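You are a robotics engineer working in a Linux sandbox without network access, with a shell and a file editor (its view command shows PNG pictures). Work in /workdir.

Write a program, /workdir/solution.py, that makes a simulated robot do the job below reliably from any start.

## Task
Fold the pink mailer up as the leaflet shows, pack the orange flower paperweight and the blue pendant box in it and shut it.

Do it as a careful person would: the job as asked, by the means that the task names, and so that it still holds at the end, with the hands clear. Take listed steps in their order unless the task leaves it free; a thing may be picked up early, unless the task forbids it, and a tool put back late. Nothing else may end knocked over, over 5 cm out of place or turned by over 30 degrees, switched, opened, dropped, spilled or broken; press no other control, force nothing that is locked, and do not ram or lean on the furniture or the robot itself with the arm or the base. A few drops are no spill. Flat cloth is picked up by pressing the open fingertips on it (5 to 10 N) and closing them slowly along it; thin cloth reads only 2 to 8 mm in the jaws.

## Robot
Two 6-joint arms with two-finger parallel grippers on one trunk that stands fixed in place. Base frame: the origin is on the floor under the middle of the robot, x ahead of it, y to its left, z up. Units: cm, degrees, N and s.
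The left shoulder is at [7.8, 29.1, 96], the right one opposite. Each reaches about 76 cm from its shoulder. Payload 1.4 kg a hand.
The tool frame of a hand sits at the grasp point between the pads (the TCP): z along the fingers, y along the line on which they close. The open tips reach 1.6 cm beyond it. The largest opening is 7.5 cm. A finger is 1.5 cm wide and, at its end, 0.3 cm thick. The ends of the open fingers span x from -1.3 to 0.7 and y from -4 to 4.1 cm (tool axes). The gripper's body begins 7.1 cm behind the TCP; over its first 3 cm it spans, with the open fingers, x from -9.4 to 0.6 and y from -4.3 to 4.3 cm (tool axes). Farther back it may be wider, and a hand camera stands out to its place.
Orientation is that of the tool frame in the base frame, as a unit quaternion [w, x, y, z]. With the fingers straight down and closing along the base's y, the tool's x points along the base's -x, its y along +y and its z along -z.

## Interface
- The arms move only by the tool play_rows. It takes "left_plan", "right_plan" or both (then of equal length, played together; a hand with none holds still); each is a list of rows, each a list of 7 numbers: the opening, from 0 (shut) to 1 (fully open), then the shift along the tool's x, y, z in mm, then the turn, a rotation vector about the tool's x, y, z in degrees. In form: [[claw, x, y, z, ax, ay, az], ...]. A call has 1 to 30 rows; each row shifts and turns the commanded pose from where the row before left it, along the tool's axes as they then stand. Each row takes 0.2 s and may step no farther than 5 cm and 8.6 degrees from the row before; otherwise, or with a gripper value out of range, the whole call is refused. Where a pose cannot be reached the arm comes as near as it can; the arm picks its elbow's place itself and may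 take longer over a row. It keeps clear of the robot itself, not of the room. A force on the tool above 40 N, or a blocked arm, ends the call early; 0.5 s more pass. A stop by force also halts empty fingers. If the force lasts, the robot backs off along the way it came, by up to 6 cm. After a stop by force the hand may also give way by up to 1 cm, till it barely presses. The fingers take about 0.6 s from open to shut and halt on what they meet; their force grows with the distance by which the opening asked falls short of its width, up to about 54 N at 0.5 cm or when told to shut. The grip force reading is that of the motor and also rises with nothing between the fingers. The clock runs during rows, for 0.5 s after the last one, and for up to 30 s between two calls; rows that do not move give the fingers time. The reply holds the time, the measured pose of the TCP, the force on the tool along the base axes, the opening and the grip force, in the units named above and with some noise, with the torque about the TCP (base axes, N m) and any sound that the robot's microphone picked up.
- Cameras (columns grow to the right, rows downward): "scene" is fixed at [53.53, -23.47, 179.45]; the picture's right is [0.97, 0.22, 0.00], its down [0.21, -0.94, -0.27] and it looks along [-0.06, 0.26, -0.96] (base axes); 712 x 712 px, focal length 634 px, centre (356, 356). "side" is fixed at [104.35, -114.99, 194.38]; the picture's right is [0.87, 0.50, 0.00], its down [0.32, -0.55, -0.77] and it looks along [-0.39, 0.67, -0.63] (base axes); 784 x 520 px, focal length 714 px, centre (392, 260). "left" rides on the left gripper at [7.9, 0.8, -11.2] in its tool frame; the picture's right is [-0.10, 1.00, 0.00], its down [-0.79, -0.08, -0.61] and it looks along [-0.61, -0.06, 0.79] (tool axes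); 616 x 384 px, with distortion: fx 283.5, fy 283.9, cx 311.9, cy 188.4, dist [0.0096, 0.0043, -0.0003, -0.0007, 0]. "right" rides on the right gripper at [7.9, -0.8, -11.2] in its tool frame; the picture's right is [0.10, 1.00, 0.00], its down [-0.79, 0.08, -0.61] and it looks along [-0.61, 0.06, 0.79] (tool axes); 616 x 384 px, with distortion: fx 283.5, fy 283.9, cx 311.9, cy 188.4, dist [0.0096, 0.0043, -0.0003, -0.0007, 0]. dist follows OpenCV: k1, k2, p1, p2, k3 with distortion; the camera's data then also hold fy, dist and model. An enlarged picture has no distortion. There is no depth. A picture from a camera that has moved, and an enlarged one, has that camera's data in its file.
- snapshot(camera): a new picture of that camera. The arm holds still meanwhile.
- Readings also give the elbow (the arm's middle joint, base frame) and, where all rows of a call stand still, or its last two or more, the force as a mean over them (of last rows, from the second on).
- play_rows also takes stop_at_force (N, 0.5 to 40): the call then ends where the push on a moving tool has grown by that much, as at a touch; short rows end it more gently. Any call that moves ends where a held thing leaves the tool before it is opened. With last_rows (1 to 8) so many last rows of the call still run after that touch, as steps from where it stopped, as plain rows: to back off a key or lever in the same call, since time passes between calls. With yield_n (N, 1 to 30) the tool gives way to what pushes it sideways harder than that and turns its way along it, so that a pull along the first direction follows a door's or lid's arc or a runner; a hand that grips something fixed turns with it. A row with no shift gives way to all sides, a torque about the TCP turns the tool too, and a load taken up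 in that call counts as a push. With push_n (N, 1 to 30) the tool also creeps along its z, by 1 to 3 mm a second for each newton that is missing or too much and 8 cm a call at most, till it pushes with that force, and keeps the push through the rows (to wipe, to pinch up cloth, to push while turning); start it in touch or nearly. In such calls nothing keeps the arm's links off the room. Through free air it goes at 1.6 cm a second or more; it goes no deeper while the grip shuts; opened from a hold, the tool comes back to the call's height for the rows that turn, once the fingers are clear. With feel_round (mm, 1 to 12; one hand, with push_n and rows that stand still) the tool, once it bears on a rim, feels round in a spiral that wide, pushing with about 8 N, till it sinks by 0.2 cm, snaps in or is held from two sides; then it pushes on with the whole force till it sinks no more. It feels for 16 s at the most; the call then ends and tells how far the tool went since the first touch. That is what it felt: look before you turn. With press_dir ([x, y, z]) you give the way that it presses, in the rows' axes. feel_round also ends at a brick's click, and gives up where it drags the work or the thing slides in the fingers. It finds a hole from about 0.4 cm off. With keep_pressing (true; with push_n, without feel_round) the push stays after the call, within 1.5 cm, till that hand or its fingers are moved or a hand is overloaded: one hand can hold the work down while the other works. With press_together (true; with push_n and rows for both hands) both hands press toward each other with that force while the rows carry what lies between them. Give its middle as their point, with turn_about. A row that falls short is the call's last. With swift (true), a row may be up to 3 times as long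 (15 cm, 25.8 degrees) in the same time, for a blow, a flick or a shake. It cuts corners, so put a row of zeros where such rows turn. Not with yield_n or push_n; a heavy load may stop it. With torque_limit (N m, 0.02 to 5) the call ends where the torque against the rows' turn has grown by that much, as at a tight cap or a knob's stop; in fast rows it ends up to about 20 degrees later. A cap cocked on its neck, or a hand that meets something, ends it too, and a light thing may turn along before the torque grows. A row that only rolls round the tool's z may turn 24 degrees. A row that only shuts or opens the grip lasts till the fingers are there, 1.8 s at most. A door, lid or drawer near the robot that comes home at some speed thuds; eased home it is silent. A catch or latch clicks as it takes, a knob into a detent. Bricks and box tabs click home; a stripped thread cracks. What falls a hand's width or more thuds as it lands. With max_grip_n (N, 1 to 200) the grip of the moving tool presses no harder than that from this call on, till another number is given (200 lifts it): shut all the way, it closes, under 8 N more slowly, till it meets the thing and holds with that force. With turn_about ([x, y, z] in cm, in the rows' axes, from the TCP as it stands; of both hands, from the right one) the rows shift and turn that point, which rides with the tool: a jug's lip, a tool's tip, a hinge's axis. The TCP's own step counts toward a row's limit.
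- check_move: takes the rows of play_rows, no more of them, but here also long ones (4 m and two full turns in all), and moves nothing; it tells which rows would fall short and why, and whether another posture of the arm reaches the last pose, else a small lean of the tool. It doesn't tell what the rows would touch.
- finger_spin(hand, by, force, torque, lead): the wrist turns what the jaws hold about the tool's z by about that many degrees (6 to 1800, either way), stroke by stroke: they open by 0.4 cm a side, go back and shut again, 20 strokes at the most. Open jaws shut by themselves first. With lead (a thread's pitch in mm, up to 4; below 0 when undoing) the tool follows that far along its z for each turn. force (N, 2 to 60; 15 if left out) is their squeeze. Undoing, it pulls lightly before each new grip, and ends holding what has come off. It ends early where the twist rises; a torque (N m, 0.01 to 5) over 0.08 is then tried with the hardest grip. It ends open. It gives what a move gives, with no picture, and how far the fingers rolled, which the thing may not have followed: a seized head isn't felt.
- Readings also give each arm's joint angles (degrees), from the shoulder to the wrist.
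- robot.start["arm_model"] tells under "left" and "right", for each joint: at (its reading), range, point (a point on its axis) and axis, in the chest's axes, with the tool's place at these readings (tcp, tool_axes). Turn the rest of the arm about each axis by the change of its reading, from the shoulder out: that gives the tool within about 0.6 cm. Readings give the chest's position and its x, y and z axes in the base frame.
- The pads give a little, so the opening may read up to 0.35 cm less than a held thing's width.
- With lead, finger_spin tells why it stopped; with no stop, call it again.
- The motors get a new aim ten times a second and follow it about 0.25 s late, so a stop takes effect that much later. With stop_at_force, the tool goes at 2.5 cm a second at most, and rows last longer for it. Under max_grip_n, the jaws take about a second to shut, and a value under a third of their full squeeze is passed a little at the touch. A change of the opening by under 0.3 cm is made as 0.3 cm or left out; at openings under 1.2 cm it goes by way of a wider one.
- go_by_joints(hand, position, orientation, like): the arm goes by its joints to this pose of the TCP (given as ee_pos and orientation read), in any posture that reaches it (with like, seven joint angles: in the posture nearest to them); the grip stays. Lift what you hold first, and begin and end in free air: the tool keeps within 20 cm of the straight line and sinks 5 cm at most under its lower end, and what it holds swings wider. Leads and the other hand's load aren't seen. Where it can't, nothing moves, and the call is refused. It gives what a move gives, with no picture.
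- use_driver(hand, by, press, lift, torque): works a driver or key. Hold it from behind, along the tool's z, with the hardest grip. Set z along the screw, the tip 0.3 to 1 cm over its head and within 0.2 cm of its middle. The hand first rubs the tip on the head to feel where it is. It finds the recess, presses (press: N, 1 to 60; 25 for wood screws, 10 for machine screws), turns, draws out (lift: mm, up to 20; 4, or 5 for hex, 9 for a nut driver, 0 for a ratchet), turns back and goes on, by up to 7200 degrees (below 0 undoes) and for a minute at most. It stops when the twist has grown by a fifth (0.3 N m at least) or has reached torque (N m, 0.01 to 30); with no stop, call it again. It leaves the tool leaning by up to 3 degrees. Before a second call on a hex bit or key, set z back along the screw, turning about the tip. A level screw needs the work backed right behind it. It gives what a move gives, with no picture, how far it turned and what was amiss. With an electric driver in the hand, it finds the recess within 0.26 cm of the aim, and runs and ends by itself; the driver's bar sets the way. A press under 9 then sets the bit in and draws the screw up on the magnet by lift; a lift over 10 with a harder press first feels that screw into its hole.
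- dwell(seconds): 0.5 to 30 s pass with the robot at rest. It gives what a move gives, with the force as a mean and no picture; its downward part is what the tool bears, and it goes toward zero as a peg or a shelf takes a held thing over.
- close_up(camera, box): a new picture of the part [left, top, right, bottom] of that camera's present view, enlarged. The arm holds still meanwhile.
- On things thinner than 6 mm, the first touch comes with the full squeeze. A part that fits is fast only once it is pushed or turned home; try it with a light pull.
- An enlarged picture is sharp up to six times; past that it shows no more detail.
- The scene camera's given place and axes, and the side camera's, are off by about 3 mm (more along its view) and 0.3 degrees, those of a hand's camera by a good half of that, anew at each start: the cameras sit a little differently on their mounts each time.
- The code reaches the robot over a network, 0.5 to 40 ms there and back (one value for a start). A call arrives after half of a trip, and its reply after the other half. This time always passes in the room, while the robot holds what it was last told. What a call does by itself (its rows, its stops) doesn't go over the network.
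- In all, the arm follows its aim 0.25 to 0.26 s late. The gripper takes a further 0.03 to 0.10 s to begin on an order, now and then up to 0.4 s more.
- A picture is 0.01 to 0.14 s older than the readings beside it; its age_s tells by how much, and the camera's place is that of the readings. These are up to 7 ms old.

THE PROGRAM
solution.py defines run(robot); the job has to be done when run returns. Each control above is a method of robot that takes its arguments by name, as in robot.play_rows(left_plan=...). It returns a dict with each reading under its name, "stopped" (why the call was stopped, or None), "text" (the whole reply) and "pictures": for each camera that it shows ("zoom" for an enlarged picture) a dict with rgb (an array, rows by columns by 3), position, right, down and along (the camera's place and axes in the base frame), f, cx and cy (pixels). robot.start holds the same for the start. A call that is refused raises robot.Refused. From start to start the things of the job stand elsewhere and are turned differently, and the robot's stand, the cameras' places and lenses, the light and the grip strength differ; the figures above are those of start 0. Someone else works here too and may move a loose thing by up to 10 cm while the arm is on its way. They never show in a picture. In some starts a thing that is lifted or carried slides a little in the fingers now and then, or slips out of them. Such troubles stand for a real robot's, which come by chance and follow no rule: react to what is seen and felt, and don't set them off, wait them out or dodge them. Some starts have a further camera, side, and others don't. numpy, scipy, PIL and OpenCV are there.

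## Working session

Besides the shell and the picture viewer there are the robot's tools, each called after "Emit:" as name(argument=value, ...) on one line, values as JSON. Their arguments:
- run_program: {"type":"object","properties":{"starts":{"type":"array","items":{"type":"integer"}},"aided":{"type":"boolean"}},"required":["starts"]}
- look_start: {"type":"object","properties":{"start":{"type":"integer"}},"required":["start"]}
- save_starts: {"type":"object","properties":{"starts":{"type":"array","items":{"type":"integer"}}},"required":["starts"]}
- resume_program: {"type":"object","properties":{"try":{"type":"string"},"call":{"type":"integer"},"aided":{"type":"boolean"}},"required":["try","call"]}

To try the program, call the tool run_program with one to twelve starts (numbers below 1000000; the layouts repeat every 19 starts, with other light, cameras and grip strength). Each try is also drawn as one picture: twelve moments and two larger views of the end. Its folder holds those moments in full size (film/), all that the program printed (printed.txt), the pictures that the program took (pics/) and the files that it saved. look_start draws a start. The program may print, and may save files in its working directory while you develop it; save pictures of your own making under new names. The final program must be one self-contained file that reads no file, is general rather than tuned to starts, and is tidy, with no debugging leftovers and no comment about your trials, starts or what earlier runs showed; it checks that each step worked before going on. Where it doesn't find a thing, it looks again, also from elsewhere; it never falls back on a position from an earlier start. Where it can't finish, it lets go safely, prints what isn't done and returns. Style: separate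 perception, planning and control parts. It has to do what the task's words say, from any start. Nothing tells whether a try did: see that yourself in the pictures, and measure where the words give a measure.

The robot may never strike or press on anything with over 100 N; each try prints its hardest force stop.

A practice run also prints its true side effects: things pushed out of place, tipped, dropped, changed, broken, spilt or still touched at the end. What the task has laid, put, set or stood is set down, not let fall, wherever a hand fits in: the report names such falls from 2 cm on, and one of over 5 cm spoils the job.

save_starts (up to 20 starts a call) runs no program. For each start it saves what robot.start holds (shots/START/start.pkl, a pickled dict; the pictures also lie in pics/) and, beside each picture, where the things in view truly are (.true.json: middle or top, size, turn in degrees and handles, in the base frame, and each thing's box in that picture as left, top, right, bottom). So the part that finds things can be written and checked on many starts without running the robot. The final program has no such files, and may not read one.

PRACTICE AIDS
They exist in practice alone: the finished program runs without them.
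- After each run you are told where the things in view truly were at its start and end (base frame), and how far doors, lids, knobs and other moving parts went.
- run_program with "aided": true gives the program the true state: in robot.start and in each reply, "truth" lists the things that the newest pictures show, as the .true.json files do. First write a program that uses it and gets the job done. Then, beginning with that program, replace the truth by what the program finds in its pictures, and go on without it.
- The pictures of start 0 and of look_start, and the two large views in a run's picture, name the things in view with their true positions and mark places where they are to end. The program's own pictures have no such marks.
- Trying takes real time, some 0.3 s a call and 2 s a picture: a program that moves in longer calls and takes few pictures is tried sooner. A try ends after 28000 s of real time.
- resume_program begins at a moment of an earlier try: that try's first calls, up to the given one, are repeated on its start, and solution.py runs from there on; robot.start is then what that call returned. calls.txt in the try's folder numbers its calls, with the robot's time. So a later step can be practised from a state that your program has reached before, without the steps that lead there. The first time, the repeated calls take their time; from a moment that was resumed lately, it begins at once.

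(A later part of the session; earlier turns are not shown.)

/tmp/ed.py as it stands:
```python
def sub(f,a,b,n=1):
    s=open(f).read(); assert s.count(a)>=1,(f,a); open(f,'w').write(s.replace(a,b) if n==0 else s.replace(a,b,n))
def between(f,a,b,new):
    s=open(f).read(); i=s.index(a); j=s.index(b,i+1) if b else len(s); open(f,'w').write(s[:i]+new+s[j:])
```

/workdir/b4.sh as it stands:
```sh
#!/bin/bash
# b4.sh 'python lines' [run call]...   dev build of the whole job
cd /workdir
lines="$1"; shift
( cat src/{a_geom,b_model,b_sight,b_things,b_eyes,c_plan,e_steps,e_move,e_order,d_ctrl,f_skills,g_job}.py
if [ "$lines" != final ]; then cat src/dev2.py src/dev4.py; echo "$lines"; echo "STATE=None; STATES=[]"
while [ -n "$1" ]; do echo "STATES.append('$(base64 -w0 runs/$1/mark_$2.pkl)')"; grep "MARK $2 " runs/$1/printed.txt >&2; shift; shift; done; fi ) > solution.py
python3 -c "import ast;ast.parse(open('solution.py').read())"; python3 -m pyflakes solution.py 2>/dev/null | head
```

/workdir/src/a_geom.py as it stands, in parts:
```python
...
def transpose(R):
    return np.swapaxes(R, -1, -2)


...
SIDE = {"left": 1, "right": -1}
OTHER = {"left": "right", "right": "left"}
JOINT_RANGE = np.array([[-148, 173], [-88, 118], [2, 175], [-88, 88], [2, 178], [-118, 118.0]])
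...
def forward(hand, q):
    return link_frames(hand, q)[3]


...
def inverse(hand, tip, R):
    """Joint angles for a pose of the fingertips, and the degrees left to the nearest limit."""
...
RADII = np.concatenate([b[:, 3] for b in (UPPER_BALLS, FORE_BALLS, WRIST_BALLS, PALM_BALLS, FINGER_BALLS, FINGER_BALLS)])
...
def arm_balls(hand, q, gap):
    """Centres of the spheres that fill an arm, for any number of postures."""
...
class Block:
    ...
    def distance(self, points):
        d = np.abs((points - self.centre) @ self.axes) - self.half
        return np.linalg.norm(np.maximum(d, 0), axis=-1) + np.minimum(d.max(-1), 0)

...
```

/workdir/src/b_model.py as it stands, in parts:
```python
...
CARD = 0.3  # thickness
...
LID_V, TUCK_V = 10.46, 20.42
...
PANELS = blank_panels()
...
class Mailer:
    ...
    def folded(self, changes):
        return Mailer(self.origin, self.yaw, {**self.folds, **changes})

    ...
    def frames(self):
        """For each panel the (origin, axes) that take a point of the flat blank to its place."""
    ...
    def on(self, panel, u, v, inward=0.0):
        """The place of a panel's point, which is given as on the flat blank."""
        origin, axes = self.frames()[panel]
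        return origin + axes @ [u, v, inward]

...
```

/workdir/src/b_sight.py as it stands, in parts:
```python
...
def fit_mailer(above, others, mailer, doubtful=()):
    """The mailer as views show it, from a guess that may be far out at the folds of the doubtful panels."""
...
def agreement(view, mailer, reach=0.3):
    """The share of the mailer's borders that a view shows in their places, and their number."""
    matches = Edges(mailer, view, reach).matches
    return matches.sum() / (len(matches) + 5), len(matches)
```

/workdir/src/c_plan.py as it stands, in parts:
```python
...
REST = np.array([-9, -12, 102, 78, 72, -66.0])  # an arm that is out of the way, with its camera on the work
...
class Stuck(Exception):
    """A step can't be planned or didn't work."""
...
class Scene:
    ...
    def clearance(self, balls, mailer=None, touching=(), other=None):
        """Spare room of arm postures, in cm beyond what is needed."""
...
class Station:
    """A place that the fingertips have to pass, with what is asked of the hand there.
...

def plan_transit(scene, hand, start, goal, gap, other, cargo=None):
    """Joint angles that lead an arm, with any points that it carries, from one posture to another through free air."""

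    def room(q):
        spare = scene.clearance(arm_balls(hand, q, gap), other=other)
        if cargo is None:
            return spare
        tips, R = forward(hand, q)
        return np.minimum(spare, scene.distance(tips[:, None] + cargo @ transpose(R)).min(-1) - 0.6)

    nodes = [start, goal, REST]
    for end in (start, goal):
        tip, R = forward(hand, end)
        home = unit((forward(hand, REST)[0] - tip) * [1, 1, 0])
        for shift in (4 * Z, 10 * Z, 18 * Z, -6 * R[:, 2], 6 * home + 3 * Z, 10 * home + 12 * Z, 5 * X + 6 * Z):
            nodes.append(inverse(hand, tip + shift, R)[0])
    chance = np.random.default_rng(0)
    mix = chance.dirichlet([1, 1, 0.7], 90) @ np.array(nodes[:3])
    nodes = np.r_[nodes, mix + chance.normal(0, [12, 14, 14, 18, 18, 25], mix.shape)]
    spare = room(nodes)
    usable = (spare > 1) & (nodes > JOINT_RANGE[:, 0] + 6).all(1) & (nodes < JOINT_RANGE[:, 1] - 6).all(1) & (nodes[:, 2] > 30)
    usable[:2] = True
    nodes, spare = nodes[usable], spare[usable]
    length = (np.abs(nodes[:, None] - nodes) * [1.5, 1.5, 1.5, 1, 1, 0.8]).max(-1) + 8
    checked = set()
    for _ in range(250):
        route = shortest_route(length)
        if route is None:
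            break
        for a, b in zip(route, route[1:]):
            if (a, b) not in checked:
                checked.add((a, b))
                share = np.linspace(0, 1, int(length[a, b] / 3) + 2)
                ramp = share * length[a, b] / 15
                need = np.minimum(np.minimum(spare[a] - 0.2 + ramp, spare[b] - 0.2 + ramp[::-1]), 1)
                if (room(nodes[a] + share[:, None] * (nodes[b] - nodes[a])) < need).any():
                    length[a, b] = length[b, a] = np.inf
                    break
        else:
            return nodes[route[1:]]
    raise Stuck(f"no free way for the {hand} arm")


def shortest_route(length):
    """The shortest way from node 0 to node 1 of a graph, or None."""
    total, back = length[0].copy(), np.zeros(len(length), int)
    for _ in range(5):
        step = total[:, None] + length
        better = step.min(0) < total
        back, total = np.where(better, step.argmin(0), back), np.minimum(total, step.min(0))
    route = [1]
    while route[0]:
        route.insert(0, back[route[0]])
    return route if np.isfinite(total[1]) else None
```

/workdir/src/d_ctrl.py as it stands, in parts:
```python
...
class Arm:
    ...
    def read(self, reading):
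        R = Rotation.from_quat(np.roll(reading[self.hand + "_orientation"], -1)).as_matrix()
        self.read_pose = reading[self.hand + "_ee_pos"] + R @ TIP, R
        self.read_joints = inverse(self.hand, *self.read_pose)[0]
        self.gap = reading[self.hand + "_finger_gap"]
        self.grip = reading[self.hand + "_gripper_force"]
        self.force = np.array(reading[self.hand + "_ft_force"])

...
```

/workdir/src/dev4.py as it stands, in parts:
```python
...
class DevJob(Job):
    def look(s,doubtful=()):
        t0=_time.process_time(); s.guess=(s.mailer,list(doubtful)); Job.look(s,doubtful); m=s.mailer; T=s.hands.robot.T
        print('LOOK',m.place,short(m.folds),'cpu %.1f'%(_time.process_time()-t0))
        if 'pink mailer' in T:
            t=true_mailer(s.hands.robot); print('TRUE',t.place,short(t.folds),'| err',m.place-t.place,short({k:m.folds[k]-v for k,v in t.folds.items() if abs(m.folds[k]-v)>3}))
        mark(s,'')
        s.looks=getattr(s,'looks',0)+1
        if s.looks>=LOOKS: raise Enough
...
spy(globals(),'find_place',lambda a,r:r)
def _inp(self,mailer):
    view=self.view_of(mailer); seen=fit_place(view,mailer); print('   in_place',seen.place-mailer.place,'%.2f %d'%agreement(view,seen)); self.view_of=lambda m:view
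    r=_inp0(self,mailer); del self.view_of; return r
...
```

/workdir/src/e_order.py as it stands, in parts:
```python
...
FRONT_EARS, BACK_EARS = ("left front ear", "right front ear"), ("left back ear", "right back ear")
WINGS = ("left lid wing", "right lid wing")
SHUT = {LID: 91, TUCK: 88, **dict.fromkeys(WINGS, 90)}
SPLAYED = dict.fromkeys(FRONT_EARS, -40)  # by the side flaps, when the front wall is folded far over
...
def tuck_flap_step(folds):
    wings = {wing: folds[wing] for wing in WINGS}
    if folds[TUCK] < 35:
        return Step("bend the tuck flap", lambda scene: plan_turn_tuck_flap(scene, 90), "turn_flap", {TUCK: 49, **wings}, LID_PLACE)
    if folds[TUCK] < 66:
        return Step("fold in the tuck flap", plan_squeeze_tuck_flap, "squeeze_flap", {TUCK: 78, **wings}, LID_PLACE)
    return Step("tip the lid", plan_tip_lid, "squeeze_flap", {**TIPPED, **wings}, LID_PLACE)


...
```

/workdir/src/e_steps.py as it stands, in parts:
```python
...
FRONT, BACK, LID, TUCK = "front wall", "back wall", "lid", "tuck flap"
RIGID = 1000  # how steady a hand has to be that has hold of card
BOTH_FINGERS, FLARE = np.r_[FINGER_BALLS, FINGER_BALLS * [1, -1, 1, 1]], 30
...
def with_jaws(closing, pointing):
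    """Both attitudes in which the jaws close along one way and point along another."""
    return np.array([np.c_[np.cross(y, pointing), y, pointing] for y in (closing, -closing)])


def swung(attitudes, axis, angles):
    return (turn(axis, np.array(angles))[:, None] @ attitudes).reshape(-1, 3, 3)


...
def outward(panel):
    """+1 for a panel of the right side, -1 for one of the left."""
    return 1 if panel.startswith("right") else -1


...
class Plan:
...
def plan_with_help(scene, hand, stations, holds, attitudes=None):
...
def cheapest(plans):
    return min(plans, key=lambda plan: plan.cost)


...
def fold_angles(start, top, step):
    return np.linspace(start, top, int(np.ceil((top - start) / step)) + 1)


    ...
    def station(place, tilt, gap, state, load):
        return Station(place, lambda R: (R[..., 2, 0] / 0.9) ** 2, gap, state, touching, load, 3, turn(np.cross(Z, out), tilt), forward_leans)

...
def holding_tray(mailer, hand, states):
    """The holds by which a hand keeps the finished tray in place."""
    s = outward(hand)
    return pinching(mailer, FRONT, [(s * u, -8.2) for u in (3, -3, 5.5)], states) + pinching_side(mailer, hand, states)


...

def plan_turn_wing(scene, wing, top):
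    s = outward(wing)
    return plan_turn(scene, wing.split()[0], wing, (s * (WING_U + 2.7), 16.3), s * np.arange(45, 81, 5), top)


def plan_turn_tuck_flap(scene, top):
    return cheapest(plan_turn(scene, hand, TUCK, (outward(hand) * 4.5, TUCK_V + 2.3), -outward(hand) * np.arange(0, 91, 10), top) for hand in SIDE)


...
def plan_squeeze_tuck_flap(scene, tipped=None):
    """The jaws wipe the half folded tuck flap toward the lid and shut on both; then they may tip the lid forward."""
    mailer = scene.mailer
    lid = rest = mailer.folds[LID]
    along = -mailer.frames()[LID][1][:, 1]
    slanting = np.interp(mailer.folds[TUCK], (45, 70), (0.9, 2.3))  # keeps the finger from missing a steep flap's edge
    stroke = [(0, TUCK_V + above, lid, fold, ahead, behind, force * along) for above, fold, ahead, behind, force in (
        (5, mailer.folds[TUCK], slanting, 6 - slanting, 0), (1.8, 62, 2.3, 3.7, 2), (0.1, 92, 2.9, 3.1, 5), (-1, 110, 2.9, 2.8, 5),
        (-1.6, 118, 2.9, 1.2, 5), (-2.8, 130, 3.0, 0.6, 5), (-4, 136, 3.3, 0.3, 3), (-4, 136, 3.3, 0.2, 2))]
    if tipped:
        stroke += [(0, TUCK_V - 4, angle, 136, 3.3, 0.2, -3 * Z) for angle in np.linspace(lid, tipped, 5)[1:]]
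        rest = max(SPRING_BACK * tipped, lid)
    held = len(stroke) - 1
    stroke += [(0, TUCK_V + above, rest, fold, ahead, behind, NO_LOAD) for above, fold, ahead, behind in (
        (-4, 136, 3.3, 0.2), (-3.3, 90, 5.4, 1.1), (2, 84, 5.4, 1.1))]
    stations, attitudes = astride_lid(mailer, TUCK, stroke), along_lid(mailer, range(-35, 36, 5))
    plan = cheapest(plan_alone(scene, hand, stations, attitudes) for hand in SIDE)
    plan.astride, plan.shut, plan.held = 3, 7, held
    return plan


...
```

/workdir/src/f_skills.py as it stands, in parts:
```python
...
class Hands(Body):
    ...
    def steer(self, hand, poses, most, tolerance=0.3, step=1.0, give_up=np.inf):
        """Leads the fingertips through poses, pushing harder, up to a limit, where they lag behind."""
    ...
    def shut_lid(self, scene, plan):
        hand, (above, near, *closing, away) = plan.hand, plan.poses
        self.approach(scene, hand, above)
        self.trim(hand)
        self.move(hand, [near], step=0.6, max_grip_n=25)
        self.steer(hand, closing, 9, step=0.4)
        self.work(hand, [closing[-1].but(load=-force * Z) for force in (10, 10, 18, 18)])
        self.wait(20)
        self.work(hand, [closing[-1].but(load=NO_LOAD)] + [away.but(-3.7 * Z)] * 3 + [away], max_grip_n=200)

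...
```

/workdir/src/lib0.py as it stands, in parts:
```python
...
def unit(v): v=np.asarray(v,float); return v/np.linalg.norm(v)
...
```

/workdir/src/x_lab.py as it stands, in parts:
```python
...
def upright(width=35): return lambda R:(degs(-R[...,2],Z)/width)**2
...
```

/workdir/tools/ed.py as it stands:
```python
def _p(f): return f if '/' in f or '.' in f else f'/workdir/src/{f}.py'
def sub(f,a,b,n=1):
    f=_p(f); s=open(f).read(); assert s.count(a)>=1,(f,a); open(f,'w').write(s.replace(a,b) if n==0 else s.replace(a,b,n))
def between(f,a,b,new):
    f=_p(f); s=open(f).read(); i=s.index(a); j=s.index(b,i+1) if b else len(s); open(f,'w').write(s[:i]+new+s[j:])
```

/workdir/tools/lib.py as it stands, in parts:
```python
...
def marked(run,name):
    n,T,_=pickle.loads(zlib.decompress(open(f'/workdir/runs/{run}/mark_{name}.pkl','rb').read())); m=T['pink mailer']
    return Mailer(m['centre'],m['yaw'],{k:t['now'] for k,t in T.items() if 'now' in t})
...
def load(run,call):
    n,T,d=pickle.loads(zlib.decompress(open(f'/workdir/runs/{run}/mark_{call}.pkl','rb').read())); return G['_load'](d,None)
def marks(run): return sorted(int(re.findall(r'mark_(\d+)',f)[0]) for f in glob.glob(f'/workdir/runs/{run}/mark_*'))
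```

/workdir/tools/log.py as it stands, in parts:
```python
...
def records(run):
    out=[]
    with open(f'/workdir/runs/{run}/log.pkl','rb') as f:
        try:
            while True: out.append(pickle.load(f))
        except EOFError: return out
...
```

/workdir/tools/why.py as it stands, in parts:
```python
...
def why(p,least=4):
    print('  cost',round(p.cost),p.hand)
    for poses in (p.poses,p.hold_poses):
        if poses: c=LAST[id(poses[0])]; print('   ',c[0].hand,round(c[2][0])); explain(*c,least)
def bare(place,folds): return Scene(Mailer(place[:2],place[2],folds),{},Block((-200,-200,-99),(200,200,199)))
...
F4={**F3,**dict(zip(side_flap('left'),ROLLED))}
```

```bash
cd /workdir && grep -n "tuck = " src/b_model.py | cut -c1-220; cat > /tmp/pt.py <<'EOF'
from why import *
def pt(scene,hand,u,v,lid,top):
    mailer=scene.mailer; panel=TUCK; spot=(outward(hand)*u,TUCK_V+v); leans=-outward(hand)*np.arange(0,91,10)
    axes = mailer.frames()[panel][1]
    attitudes = swung(with_jaws(axes[:, 2], -axes @ PANELS[panel][2]), axes[:, 2], leans)
    point, touching = mailer.on(panel, *spot), (panel,)
    stations = [Station(lambda R: point - 4.5 * R[..., 2], whichever, 3.5, touching=touching), Station(point, whichever, 3.5, touching=touching, steady=50)]
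    angles = fold_angles(mailer.folds[panel], top, 19)[1:]
    for l,angle in zip(np.linspace(mailer.folds[LID],lid,len(angles)+1)[1:],angles):
        state=mailer.folded({LID:l,panel:angle})
        stations.append(Station(state.on(panel, *spot), upright(150), CARD, state, touching, steady=50, turned=state.frames()[panel][1] @ axes.T))
    return plan_with_help(scene, hand, stations, holding_tray(mailer, OTHER[hand], [station.mailer for station in stations[2:]]), attitudes)
EOF
./py 550 <<'EOF'
exec(open('/tmp/pt.py').read())
from lib import load
for name,sc in (('bare',bare((42,13,-81),{**F4,**dict.fromkeys(WINGS,90)})),('114',load('107_start114',779).scene),('120b',load('107_start120',738).scene)):
  for u,v,lid,top in ((5,2.6,-20,100),(5.3,2.6,-20,102),(4.5,2.8,-20,100),(5,2.8,-24,104)):
    p=cheapest(pt(sc,h,u,v,lid,top) for h in SIDE); print(name,u,v,lid,top,'pointing',(sc.mailer.axes.T@p.poses[-1].R[:,2]).round(2)); why(p,6)
EOF
```

```text
19:    tuck = both([(7.24, 20.42), (7.24, 22.86), (7.07, 23.7), (6.6, 24.42), (5.88, 24.89), (5.04, 25.06)])
bare 5 2.6 -20 100 pointing [-0.87  0.49 -0.09]
  cost 13 right
    right 8
    r7 like 0 right lid wing:fing5=0.1
    left 5
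bare 5.3 2.6 -20 102 pointing [ 0.87  0.5  -0.07]
  cost 73 left
    left 69
    l7 like 0 left lid wing:fing4=-0.2 reach/j4=0.0
    right 3
bare 4.5 2.8 -20 100 pointing [-0.98  0.17 -0.03]
  cost 71 right
    right 66
    r7 like 0 right lid wing:fing6=-0.3
    left 5
bare 5 2.8 -24 104 pointing [-0.87  0.49 -0.09]
  cost 73 right
    right 68
    r7 like 0 right lid wing:fing3=-0.4
    left 4
114 5 2.6 -20 100 pointing [-0.87  0.49 -0.09]
  cost 21 right
    right 8
    r7 like 0 right lid wing:fing3=0.1
    left 11
    l2 like 0 front wall:fing5=0.4 left lid wing:fing14=0.6
    l3 like 0 front wall:fing5=0.4 left lid wing:fing14=0.4
    l4 like 0 front wall:fing5=0.4 left lid wing:fing14=0.6
    l7 like 0 front wall:fing5=0.4 senttrunk=0.6
    l8 like 0 front wall:fing5=0.4 senttrunk=0.6
114 5.3 2.6 -20 102 pointing [-0.64  0.76 -0.11]
  cost 22 right
    right 8
    r7 like 0 right lid wing:fing5=0.0
    left 11
    l2 like 0 front wall:fing5=0.4 left lid wing:fing14=0.6
    l3 like 0 front wall:fing5=0.4 left lid wing:fing14=0.4
    l4 like 0 front wall:fing5=0.4 left lid wing:fing14=0.6
    l7 like 0 front wall:fing5=0.4 senttrunk=0.6
    l8 like 0 front wall:fing5=0.4 senttrunk=0.6
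114 4.5 2.8 -20 100 pointing [-0.64  0.75 -0.13]
  cost 19 right
    right 6
    left 11
    l2 like 0 front wall:fing5=0.4 left lid wing:fing14=0.6
    l3 like 0 front wall:fing5=0.4 left lid wing:fing14=0.4
    l4 like 0 front wall:fing5=0.4 left lid wing:fing14=0.6
    l7 like 0 front wall:fing5=0.4 senttrunk=0.6
    l8 like 0 front wall:fing5=0.4 senttrunk=0.6
114 5 2.8 -24 104 pointing [-0.64  0.75 -0.13]
  cost 21 right
    right 8
    left 10
    l2 like 0 front wall:fing5=0.4 left lid wing:fing14=0.5
    l3 like 0 left lid wing:fing14=0.4 front wall:fing5=0.4
120b 5 2.6 -20 100 pointing [-0.34  0.93 -0.13]
  cost 155 right
    right 1
    left 150
    l0 like 2 tuck flap:fing12=-1.5 lid:fing10=-0.5
    l1 like 0 tuck flap:palm=-1.4 lid:fing14=-0.8
    l2 like 0 tuck flap:palm=-0.9 table:cam=-0.6
    l3 like 0 left lid wing:fing14=0.3 tuck flap:palm=0.6
120b 5.3 2.6 -20 102 pointing [-0.17  0.98 -0.1 ]
  cost 206 right
    right 1
    left 205
    l0 like 4 left lid wing:fing8=-1.7 tuck flap:fing10=-1.7
    l1 like 0 tuck flap:palm=-1.9 left lid wing:fing12=-1.7
    l2 like 0 tuck flap:palm=-1.4 left wall top:fing8=-1.1
    l3 like 0 left wall top:fing8=-1.1 left inner wall:fing8=-1.1
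    l4 like 0 left wall top:fing8=-1.1 left inner wall:fing8=-1.1
    l5 like 0 left wall top:fing8=-1.1 left inner wall:fing8=-1.1
120b 4.5 2.8 -20 100 pointing [-0.34  0.93 -0.13]
  cost 157 right
    right 1
    left 153
    l0 like 2 tuck flap:fing12=-1.5 lid:fing10=-0.5
    l1 like 0 tuck flap:palm=-1.4 lid:fing14=-0.8
    l2 like 0 tuck flap:palm=-0.9 table:cam=-0.6
    l3 like 0 left lid wing:fing14=0.3 tuck flap:palm=0.6
120b 5 2.8 -24 104 pointing [-0.34  0.93 -0.13]
  cost 153 right
    right 1
    left 149
    l0 like 2 tuck flap:fing12=-1.5 lid:fing10=-0.5
    l1 like 0 tuck flap:palm=-1.4 lid:fing14=-0.8
    l2 like 0 tuck flap:palm=-0.7 table:cam=-0.6
```

```bash
cd /workdir && ls start0/pics pics | head -30
```

```text
pics:
cal.pkl
flat.png
layouts.pkl
leaf.png
m.png
map_K52.npy
map_K88.npy
map_LFE.npy
map_liftF.npy
map_liftLE.npy
map_liftLI.npy
mont0.png
mont12.png
mont18.png
mont6.png
o0.png
o1.png
o2.png
o3.png
top.png

start0/pics:
000_left.json
000_left.png
000_right.json
000_right.png
000_scene.json
000_scene.png
000_side.json
```

```bash
cd /workdir && ./py 60 <<'EOF'
from ed import *
between('c_plan','def plan_transit(','def shortest_route','''def plan_transit(scene, hand, start, goal, gap, other, cargo=None):
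    """Joint angles that lead an arm, with any points that it carries, from one posture to another through free air."""

    def room(q):
        balls = arm_balls(hand, q, gap)
        spare = scene.clearance(balls, other=other)
        if cargo is not None:
            tips, R = forward(hand, q)
            spare = np.minimum(spare, scene.distance(tips[:, None] + cargo @ transpose(R)).min(-1) - 0.6)
        return np.c_[spare, (scene.distance(balls) - RADII).min(-1)]

    nodes = [start, goal, REST]
    for end in (start, goal):
        tip, R = forward(hand, end)
        home = unit((forward(hand, REST)[0] - tip) * [1, 1, 0])
        for shift in (4 * Z, 10 * Z, 18 * Z, -6 * R[:, 2], 6 * home + 3 * Z, 10 * home + 12 * Z, 5 * X + 6 * Z):
            nodes.append(inverse(hand, tip + shift, R)[0])
    chance = np.random.default_rng(0)
    mix = chance.dirichlet([1, 1, 0.7], 90) @ np.array(nodes[:3])
    nodes = np.r_[nodes, mix + chance.normal(0, [12, 14, 14, 18, 18, 25], mix.shape)]
    spare = room(nodes)
    handy = (nodes > JOINT_RANGE[:, 0] + 6).all(1) & (nodes < JOINT_RANGE[:, 1] - 6).all(1) & (nodes[:, 2] > 30)
    for wanted in np.array([(1, 3), (1, 1.8), (1, 0.4)]):
        usable = handy & (spare > wanted).all(1) | (np.arange(len(nodes)) < 2)
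        route = free_route(nodes[usable], spare[usable], room, wanted)
        if route:
            return nodes[usable][route[1:]]
    raise Stuck(f"no free way for the {hand} arm")


def free_route(nodes, spare, room, wanted):
    """The shortest way from posture 0 to posture 1 that has the room wanted, except near its ends; or None."""
    length, checked = (np.abs(nodes[:, None] - nodes) * [1.5, 1.5, 1.5, 1, 1, 0.8]).max(-1) + 8, set()
    for _ in range(250):
        route = shortest_route(length)
        for a, b in zip(route, route[1:]):
            if (a, b) not in checked:
                checked.add((a, b))
                share = np.linspace(0, 1, int(length[a, b] / 3) + 2)[:, None]
                ramp = share * length[a, b] / 15
                need = np.minimum(np.minimum(spare[a] - 0.2 + ramp, spare[b] - 0.2 + ramp[::-1]), wanted)
                if (room(nodes[a] + share * (nodes[b] - nodes[a])) < need).any():
                    length[a, b] = length[b, a] = np.inf
                    break
        else:
            return route
    return []


''')
sub('c_plan','''of a graph, or None."""''','''of a graph; empty if there is none."""''')
sub('c_plan','''except near its ends; or None."""''','''except near its ends."""''')
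sub('c_plan','return route if np.isfinite(total[1]) else None','return route if np.isfinite(total[1]) else []')
between('e_steps','    angles = fold_angles(mailer.folds[panel], top, 19)[1:]\n    lid =','def plan_turn_wing','''    for angle in fold_angles(mailer.folds[panel], top, 21)[1:]:
        lid = np.interp(angle, (62, 104), (-6, -21)) if panel == TUCK else mailer.folds[LID]  # leaning back spares the wrist
        state = mailer.folded({LID: lid, panel: angle})
        touching += WINGS * (panel == TUCK and angle > 95)
        stations.append(Station(state.on(panel, *spot), upright(150), CARD, state, touching, steady=50, turned=state.frames()[panel][1] @ axes.T))
    return plan_with_help(scene, hand, stations, holding_tray(mailer, OTHER[hand], [station.mailer for station in stations[2:]]), attitudes)


''')
sub('e_steps',"touching += WINGS * (panel == TUCK and angle > 95)","touching = (panel, *WINGS) if angle > 95 else touching")
sub('e_steps','(outward(hand) * 4.5, TUCK_V + 2.3)','(outward(hand) * 4.7, TUCK_V + 2.5)')
sub('e_order','WINGS = ("left lid wing", "right lid wing")\n','')
sub('e_steps','RIGID = 1000','WINGS = ("left lid wing", "right lid wing")\nRIGID = 1000')
sub('e_order','plan_turn_tuck_flap(scene, 90), "turn_flap", {TUCK: 49,','plan_turn_tuck_flap(scene, 104), "turn_flap", {TUCK: 55,')
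between('e_steps','    along = -mailer.frames()[LID][1][:, 1]\n','    if tipped:','''    _, down, back = -mailer.frames()[LID][1].T
    slanting = np.interp(mailer.folds[TUCK], (45, 70), (0.9, 2.3))  # keeps the finger from missing a steep flap's edge
    stroke = [(0, TUCK_V + above, lid, fold, ahead, behind, press * down + pull * back) for above, fold, ahead, behind, press, pull in (
        (5, mailer.folds[TUCK], slanting, 6 - slanting, 0, 0), (1.8, 62, 2.3, 3.7, 2, 0), (0.1, 92, 2.9, 3.1, 5, 1.8), (-1, 110, 2.9, 2.8, 5, 2.2),
        (-1.6, 118, 2.9, 1.2, 5, 1), (-2.8, 130, 3.0, 0.6, 5, 0), (-4, 136, 3.3, 0.3, 3, 0), (-4, 136, 3.3, 0.2, 2, 0))]
''')
EOF
grep -n "plan.angles\|plan.panel" src/f_skills.py src/g_job.py tools/dry.py | cut -c1-140; grep -n -A3 "^def fold_angles" src/e_steps.py; cat tools/dry.py; ./py 100 <<'EOF'
from why import *
m=bare((42,13,-90),{**F4,**dict.fromkeys(WINGS,90)}).mailer
print(-m.frames()[LID][1].T.round(2))
print(fold_angles(0,108,21),fold_angles(0,104,21),fold_angles(-1.5,104,21),fold_angles(3,108,21))
EOF
```

```text
src/f_skills.py:174:        hand, entry = plan.hand, len(plan.poses) - len(plan.angles)
src/f_skills.py:179:            raise Stuck(f"the fingertips didn't get behind the {plan.panel}")
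src/f_skills.py:183:        clear = np.abs(plan.angles - (SPRING_BACK * plan.angles[reached] - 22)).argmin()
215:def fold_angles(start, top, step):
216-    return np.linspace(start, top, int(np.ceil((top - start) / step)) + 1)
217-
218-
"""planning-only run: dry.py layouts..."""
import os; os.environ['OMP_NUM_THREADS']=os.environ['OPENBLAS_NUM_THREADS']='1'
import sys; sys.path.insert(0,'/workdir/tools')
from lib import *
import io,contextlib,traceback
L=pickle.load(open('/workdir/pics/layouts.pkl','rb'))
src=open('/workdir/tools/off2.py').read(); exec(src[src.index('from scipy'):src.index('if __name__')])
def scene_of(s):
    o,yaw,b,leaf,(corner,axes),items=L[s]; lb=Block((0,0,0),(1,1,1)); lb.__dict__.update(leaf)
    sc=Scene(Mailer(o,yaw),dict(leaflet=lb,wall=Block((-TABLE_WIDTH-30,-10,0),(-TABLE_WIDTH,80,120),corner,axes),board=Thing('board',*b).block()),Block((-TABLE_WIDTH,0,-99),(0,60,99),corner,axes))
    its={k:Thing(k,*v) for k,v in items.items()}; sc.things.update({k:v.block() for k,v in its.items()}); return sc,Thing('board',*b),its
class Dry(Job):
    def get_ready(s): s.scene,s.board,s.items=scene_of(s.n); s.eyes.in_place=lambda m:True; s.eyes.glance=lambda m:m; s.hands.rest(s.scene)
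    def look(s,doubtful=()):
        s.hands.rest(s.scene)
        if not s.packed:
            for i in s.items.values(): s.note_item(i)
        if any(np.abs(a.aim_joints-REST).max()>1 for a in s.hands.arms.values()): print('   NOT AT REST')
    def locate(s,name,near): return s.items[name]
    def move_mailer(s,goal):
        a=s.mailer; Job.move_mailer(s,goal); print('   moved',a.place,'->',s.mailer.place,'goal',goal)
        for k,i in s.items.items():
            if np.linalg.norm(i.foot-a.origin)<6 and not s.packed: s.note_item(Thing(k,s.mailer.at(*((i.foot-a.origin)@a.axes)),i.yaw+s.mailer.yaw-a.yaw))
    def attempt(s,step,e=False):
        s.name=step.name; Job.attempt(s,step,e)
        if 'edge of the front' in step.name: s.scene.mailer=s.mailer.folded({FRONT:25})
        if 'a back ear' in step.name: s.scene.mailer=s.mailer.folded({k:16*(np.sign((s.last.foot-s.mailer.origin)@s.mailer.way(1,0))==outward(k)) for k in BACK_EARS})
    def make_room(s,planner,fav,e=False):
        t=time.process_time()
        try: p=Job.make_room(s,planner,fav,e)
        except Stuck: pickle.dump((s.mailer.place,s.mailer.folds),open(f'/tmp/stuck_{s.n}.pkl','wb')); raise KeyError('cannot '+s.name)
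        s.last=p; print(' ',getattr(getattr(p,'item',0),'name',s.name),p.hand,round(p.cost),'!!' if p.cost>FAIR else '','cpu %.0f'%(time.process_time()-t)); return p
def one(n):
    out=open(f'/tmp/dry_{n}.txt','w',buffering=1)
    with contextlib.redirect_stdout(out):
        t=time.process_time(); r=Fake(n); job=Dry(r); job.n=n; job.name=''; H=job.hands
        read=Arm.read
        def carry(scene,plan,level):
            above,take,over,put=plan.poses; hand=plan.hand; H.travel(scene,hand,above); H.arms[hand].gap=5; H.travel(plan.others,hand,over.but(gap=0),plan.cargo); H.set_down(hand,put)
            T=put.R@take.R.T@plan.item.axes; job.note_item(Thing(plan.item.name,plan.foot,np.degrees(np.arctan2(T[1,0],T[0,0])))); print('   carried to',plan.foot,'lean',angle_between(-take.R[:,2],Z).round())
        H.carry=carry
        po=H.pull_out
        def pull_out(sc,p): po(sc,p); job.scene.mailer=job.mailer.put(p.end); print('   pulled to',p.end)
        H.pull_out=pull_out
        fs=H.fold_side
        def fold_side(sc,p): fs(sc,p); H.locked.add(p.hand)
        H.fold_side=fold_side; H.push_along=lambda hand,poses,*a:H.move(hand,poses); H.steer=H.slide_in=lambda hand,poses,*a,**k:H.move(hand,poses) and 0
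        for name,stage in job.stages():
            if 'pack' in name and os.environ.get('NOPACK'): job.packed=True; [job.scene.things.pop(k) for k in SEATS]; continue
            try: stage()
            except Stuck as e: print('STUCK',name,e); break
            except KeyError as e: print('CANNOT',name,e); continue
            except Exception: traceback.print_exc(file=out); break
        print('END',n,'cpu %.0f'%(time.process_time()-t))
if __name__=='__main__':
    import multiprocessing as mp
    with mp.Pool(2) as p: p.map(one,[int(a) for a in sys.argv[1:]] or range(19),1)
[[-0.  1. -0.]
 [-0. -0. -1.]
 [ 1.  0. -0.]]
[  0.  18.  36.  54.  72.  90. 108.] [  0.   20.8  41.6  62.4  83.2 104. ] [ -1.5   16.08  33.67  51.25  68.83  86.42 104.  ] [  3.  24.  45.  66.  87. 108.]
```

```bash
cd /workdir && ./b4.sh 'UNTIL=0' && python3 tools/off2.py 9 | tail -2; cat > /tmp/drylv.py <<'EOF'
import sys; sys.path.insert(0,'/workdir/tools')
import dry
from dry import *
fr=G['free_route']
def f(nodes,spare,room,wanted):
    t=time.process_time(); r=fr(nodes,spare,room,wanted); print('      ROUTE',wanted[1],len(r),len(nodes),'%.2f'%(time.process_time()-t),spare[:2,1].round(1)); return r
G['free_route']=f
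if __name__=='__main__':
    import multiprocessing as mp
    with mp.Pool(2) as p: p.map(one,[int(a) for a in sys.argv[1:]],1)
EOF
time python3 /tmp/drylv.py 9 4; for n in 9 4; do grep ROUTE /tmp/dry_$n.txt | awk '{k=$2" "$3; c[k]++; t[k]+=$5} END{for(k in c) print k,c[k],t[k]}' | sort; grep -v "ROUTE 3.0 [2-9]" /tmp/dry_$n.txt | cut -c1-100; done
```

```text
cpu 12.5
3.0 2 59 0.56
3.0 3 22 4.61
3.0 4 1 0.14
  raise the edge of the front wall left 15  cpu 0
  fold up the front wall right 20  cpu 2
  raise the edge of a back ear left 29  cpu 1
  fold up the back wall left 29  cpu 0
  raise the edge of the left inner wall left 3  cpu 0
  raise the edge of the right inner wall left 3  cpu 0
  fold in the left front ear left 9  cpu 1
  fold in the right front ear right 8  cpu 1
  fold in the right back ear right 13  cpu 1
  fold in the left back ear left 8  cpu 1
  roll in the right side right 24  cpu 0
  roll in the left side left 26  cpu 0
  orange flower paperweight left 18  cpu 1
   carried to [42.4  18.19 74.3 ] lean 48.0
  blue pendant box right 26  cpu 3
   carried to [45.  0. 74.] lean 36.0
  blue pendant box left 11  cpu 0
   carried to [41.93 24.37 74.3 ] lean 32.0
  bend the left lid wing left 14  cpu 0
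  fold in the left lid wing left 7  cpu 0
   moved [ 41.85  21.46 -85.66] -> [ 44.  12. -80.] goal [ 44  12 -80]
  bend the right lid wing right 25  cpu 2
  fold in the right lid wing right 21  cpu 0
  bend the tuck flap right 13  cpu 0
  fold in the tuck flap left 3  cpu 0
  tip the lid left 6  cpu 0
  shut the lid left 0  cpu 0
END 9 cpu 28
0.4 3 1 0.02
1.8 0 1 0.88
3.0 0 1 0.85
3.0 2 63 0.63
3.0 3 23 2.78
3.0 4 3 0.77
  raise the edge of the front wall left 1  cpu 0
   moved [ 32.55  10.58 -62.74] -> [ 42.  21. -94.] goal [ 42  21 -94]
  fold up the front wall right 19  cpu 22
  raise the edge of a back ear left 29  cpu 2
  fold up the back wall right 29  cpu 1
  raise the edge of the left inner wall left 3  cpu 0
  raise the edge of the right inner wall left 3  cpu 0
  fold in the left front ear left 10  cpu 1
  fold in the right front ear right 19  cpu 1
  fold in the right back ear right 6  cpu 1
  fold in the left back ear left 31  cpu 1
  roll in the right side right 28  cpu 0
   moved [ 42.  21. -94.] -> [ 43.  14. -82.] goal [ 43  14 -82]
  roll in the left side left 23  cpu 3
  orange flower paperweight right 9  cpu 1
   carried to [43.76 10.77 74.3 ] lean 32.0
  blue pendant box left 32  cpu 3
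   carried to [42. 36. 74.] lean 28.0
  blue pendant box left 12  cpu 0
   carried to [42.89 16.91 74.3 ] lean 32.0
  bend the left lid wing left 14  cpu 0
  fold in the left lid wing left 5  cpu 0
  bend the right lid wing right 21  cpu 0
      ROUTE 3.0 0 76 0.85 [16.3  1.3]
      ROUTE 1.8 0 79 0.88 [16.3  1.3]
      ROUTE 0.4 3 80 0.02 [16.3  1.3]
  fold in the right lid wing right 19  cpu 0
  bend the tuck flap left 12  cpu 0
  fold in the tuck flap left 1  cpu 0
  tip the lid left 6  cpu 0
  shut the lid left 0  cpu 0
END 4 cpu 50
real	0m50.926s
user	1m17.335s
sys	0m0.775s
```

```bash
cd /workdir && sed -i 's/np.array(\[(1, 3), (1, 1.8), (1, 0.4)\])/np.array([(1, 3), (1, 1.8), (1, 1), (1, 0.4)])/' src/c_plan.py && ./py 300 <<'EOF'
from lib import *
from log import records
for run in sorted(os.listdir('/workdir/runs')):
    if run[:3] not in ('104','106','107') or not os.path.exists(f'/workdir/runs/{run}/log.pkl'): continue
    R={r['n']:r for r in records(run)}; text=open(f'/workdir/runs/{run}/printed.txt').read(); ms=marks(run)
    for name,n in re.findall(r'STEP (shut the lid|press the lid home) call (\d+)',text)[:2]:
        n=int(n); later=[k for k in ms if k>n]
        if not later: continue
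        b=marked(run,later[0]); a=marked(run,n) if n in ms else b; lags=[0];grips=[0]
        for k in range(n,later[0]):
            if k in R and 'steer' in R[k]['chain']:
                r=R[k]; h=list(r['kw'])[0][:-5]; x=r['arms'][h]; lags.append(np.linalg.norm(x['aim']-x['tip'])); grips.append(x['grip'])
        print(run[:3],run[9:],n,name[:4],'L %d>%d TF %d>%d'%(a.folds[LID],b.folds[LID],a.folds[TUCK],b.folds[TUCK]),'slide %.1f'%((b.origin-a.origin)@a.axes)[1],'lag %.1f grip %.0f'%(max(lags),max(grips)))
EOF
```

```text
104 88 778 shut L 25>91 TF 81>88 slide 0.3 lag 0.8 grip 8
104 89 806 shut L 30>91 TF 81>88 slide 1.5 lag 1.8 grip 12
104 91 779 shut L 32>90 TF 81>88 slide 0.6 lag 0.5 grip 4
104 92 832 shut L 28>79 TF 81>98 slide 0.5 lag 0.7 grip 5
104 92 859 shut L 79>91 TF 98>88 slide 1.1 lag 1.1 grip 1
104 93 773 shut L 30>91 TF 81>88 slide 0.3 lag 0.7 grip 9
104 94 806 shut L 32>69 TF 81>103 slide -1.3 lag 2.8 grip 12
104 94 839 shut L 69>91 TF 103>88 slide 1.1 lag 0.8 grip 1
104 95 773 shut L 32>91 TF 81>88 slide 0.7 lag 0.5 grip 4
104 96 718 shut L 30>90 TF 82>89 slide 0.6 lag 0.5 grip 4
104 97 777 shut L 32>91 TF 81>88 slide 0.1 lag 0.9 grip 6
104 98 744 shut L 37>53 TF 78>59 slide 0.9 lag 0.9 grip 2
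104 98 792 shut L 53>53 TF 74>56 slide 0.4 lag 1.2 grip 1
104 99 889 shut L 32>91 TF 81>88 slide 1.2 lag 0.6 grip 3
106 103 810 shut L 32>91 TF 82>88 slide 0.7 lag 0.9 grip 9
106 104 718 shut L 29>90 TF 78>89 slide 0.7 lag 0.5 grip 4
106 105 861 shut L 26>91 TF 80>88 slide 1.0 lag 1.0 grip 9
106 106 836 shut L 30>90 TF 82>89 slide 0.8 lag 0.6 grip 5
106 108 1031 shut L 45>53 TF 78>60 slide 0.2 lag 1.5 grip 1
106 109 1041 shut L 32>81 TF 82>97 slide 0.3 lag 0.5 grip 4
106 110 849 shut L 29>90 TF 77>88 slide 0.6 lag 0.6 grip 4
106 111 850 shut L 31>91 TF 76>88 slide 0.3 lag 0.6 grip 4
107 112 849 shut L 33>91 TF 81>88 slide 0.6 lag 0.7 grip 6
107 113 804 shut L 33>91 TF 83>88 slide 0.3 lag 0.9 grip 10
107 114 840 shut L 38>54 TF 0>-39 slide 0.9 lag 0.7 grip 7
107 114 872 pres L 54>54 TF -39>-39 slide 2.0 lag 1.2 grip 2
107 115 769 shut L 33>89 TF 81>89 slide 0.5 lag 0.5 grip 4
107 116 766 shut L 31>91 TF 82>88 slide 1.1 lag 0.5 grip 4
107 117 704 shut L 31>91 TF 77>88 slide 0.9 lag 0.6 grip 3
107 119 767 shut L 32>91 TF 83>88 slide 1.0 lag 0.6 grip 4
107 120 762 shut L 43>35 TF 48>76 slide -15.7 lag 3.9 grip 23
107 120 799 shut L 35>35 TF 76>76 slide 0.0 lag 0.0 grip 0
107 121 804 shut L 33>91 TF 80>88 slide 1.5 lag 0.6 grip 4
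```

```bash
cd /workdir && ./py 60 <<'EOF'
from ed import *
sub('f_skills','self.steer(hand, closing, 9, step=0.4)','self.steer(hand, closing, 9, step=0.4, give_up=3.2)')
sub('dev4',"'cpu %.1f'%(_time.process_time()-t0))\n        if 'pink","'agree %.2f'%AGREE[0],'cpu %.1f'%(_time.process_time()-t0))\n        if 'pink")
sub('dev4',"def _inp(self,mailer):","AGREE=[0]; _fm=fit_mailer\ndef fit_mailer(above,*a):\n    m=_fm(above,*a); AGREE[0]=agreement(above,m)[0]; return m\ndef _inp(self,mailer):")
EOF
./b4.sh 'UNTIL=0' && python3 tools/off2.py 9 | tail -1; NOPACK=1 python3 tools/dry.py 9 3 && tail -n 5 /tmp/dry_9.txt /tmp/dry_3.txt; ./b4.sh 'pass'; rm -rf /tmp/src_108; cp -r src /tmp/src_108
```

```text
cpu 12.6
==> /tmp/dry_9.txt <==
  bend the tuck flap right 13  cpu 0
  fold in the tuck flap left 3  cpu 0
  tip the lid left 6  cpu 0
  shut the lid left 0  cpu 0
END 9 cpu 21

==> /tmp/dry_3.txt <==
  bend the tuck flap left 12  cpu 0
  fold in the tuck flap left 1  cpu 0
  tip the lid left 6  cpu 0
  shut the lid left 0  cpu 0
END 3 cpu 24
```

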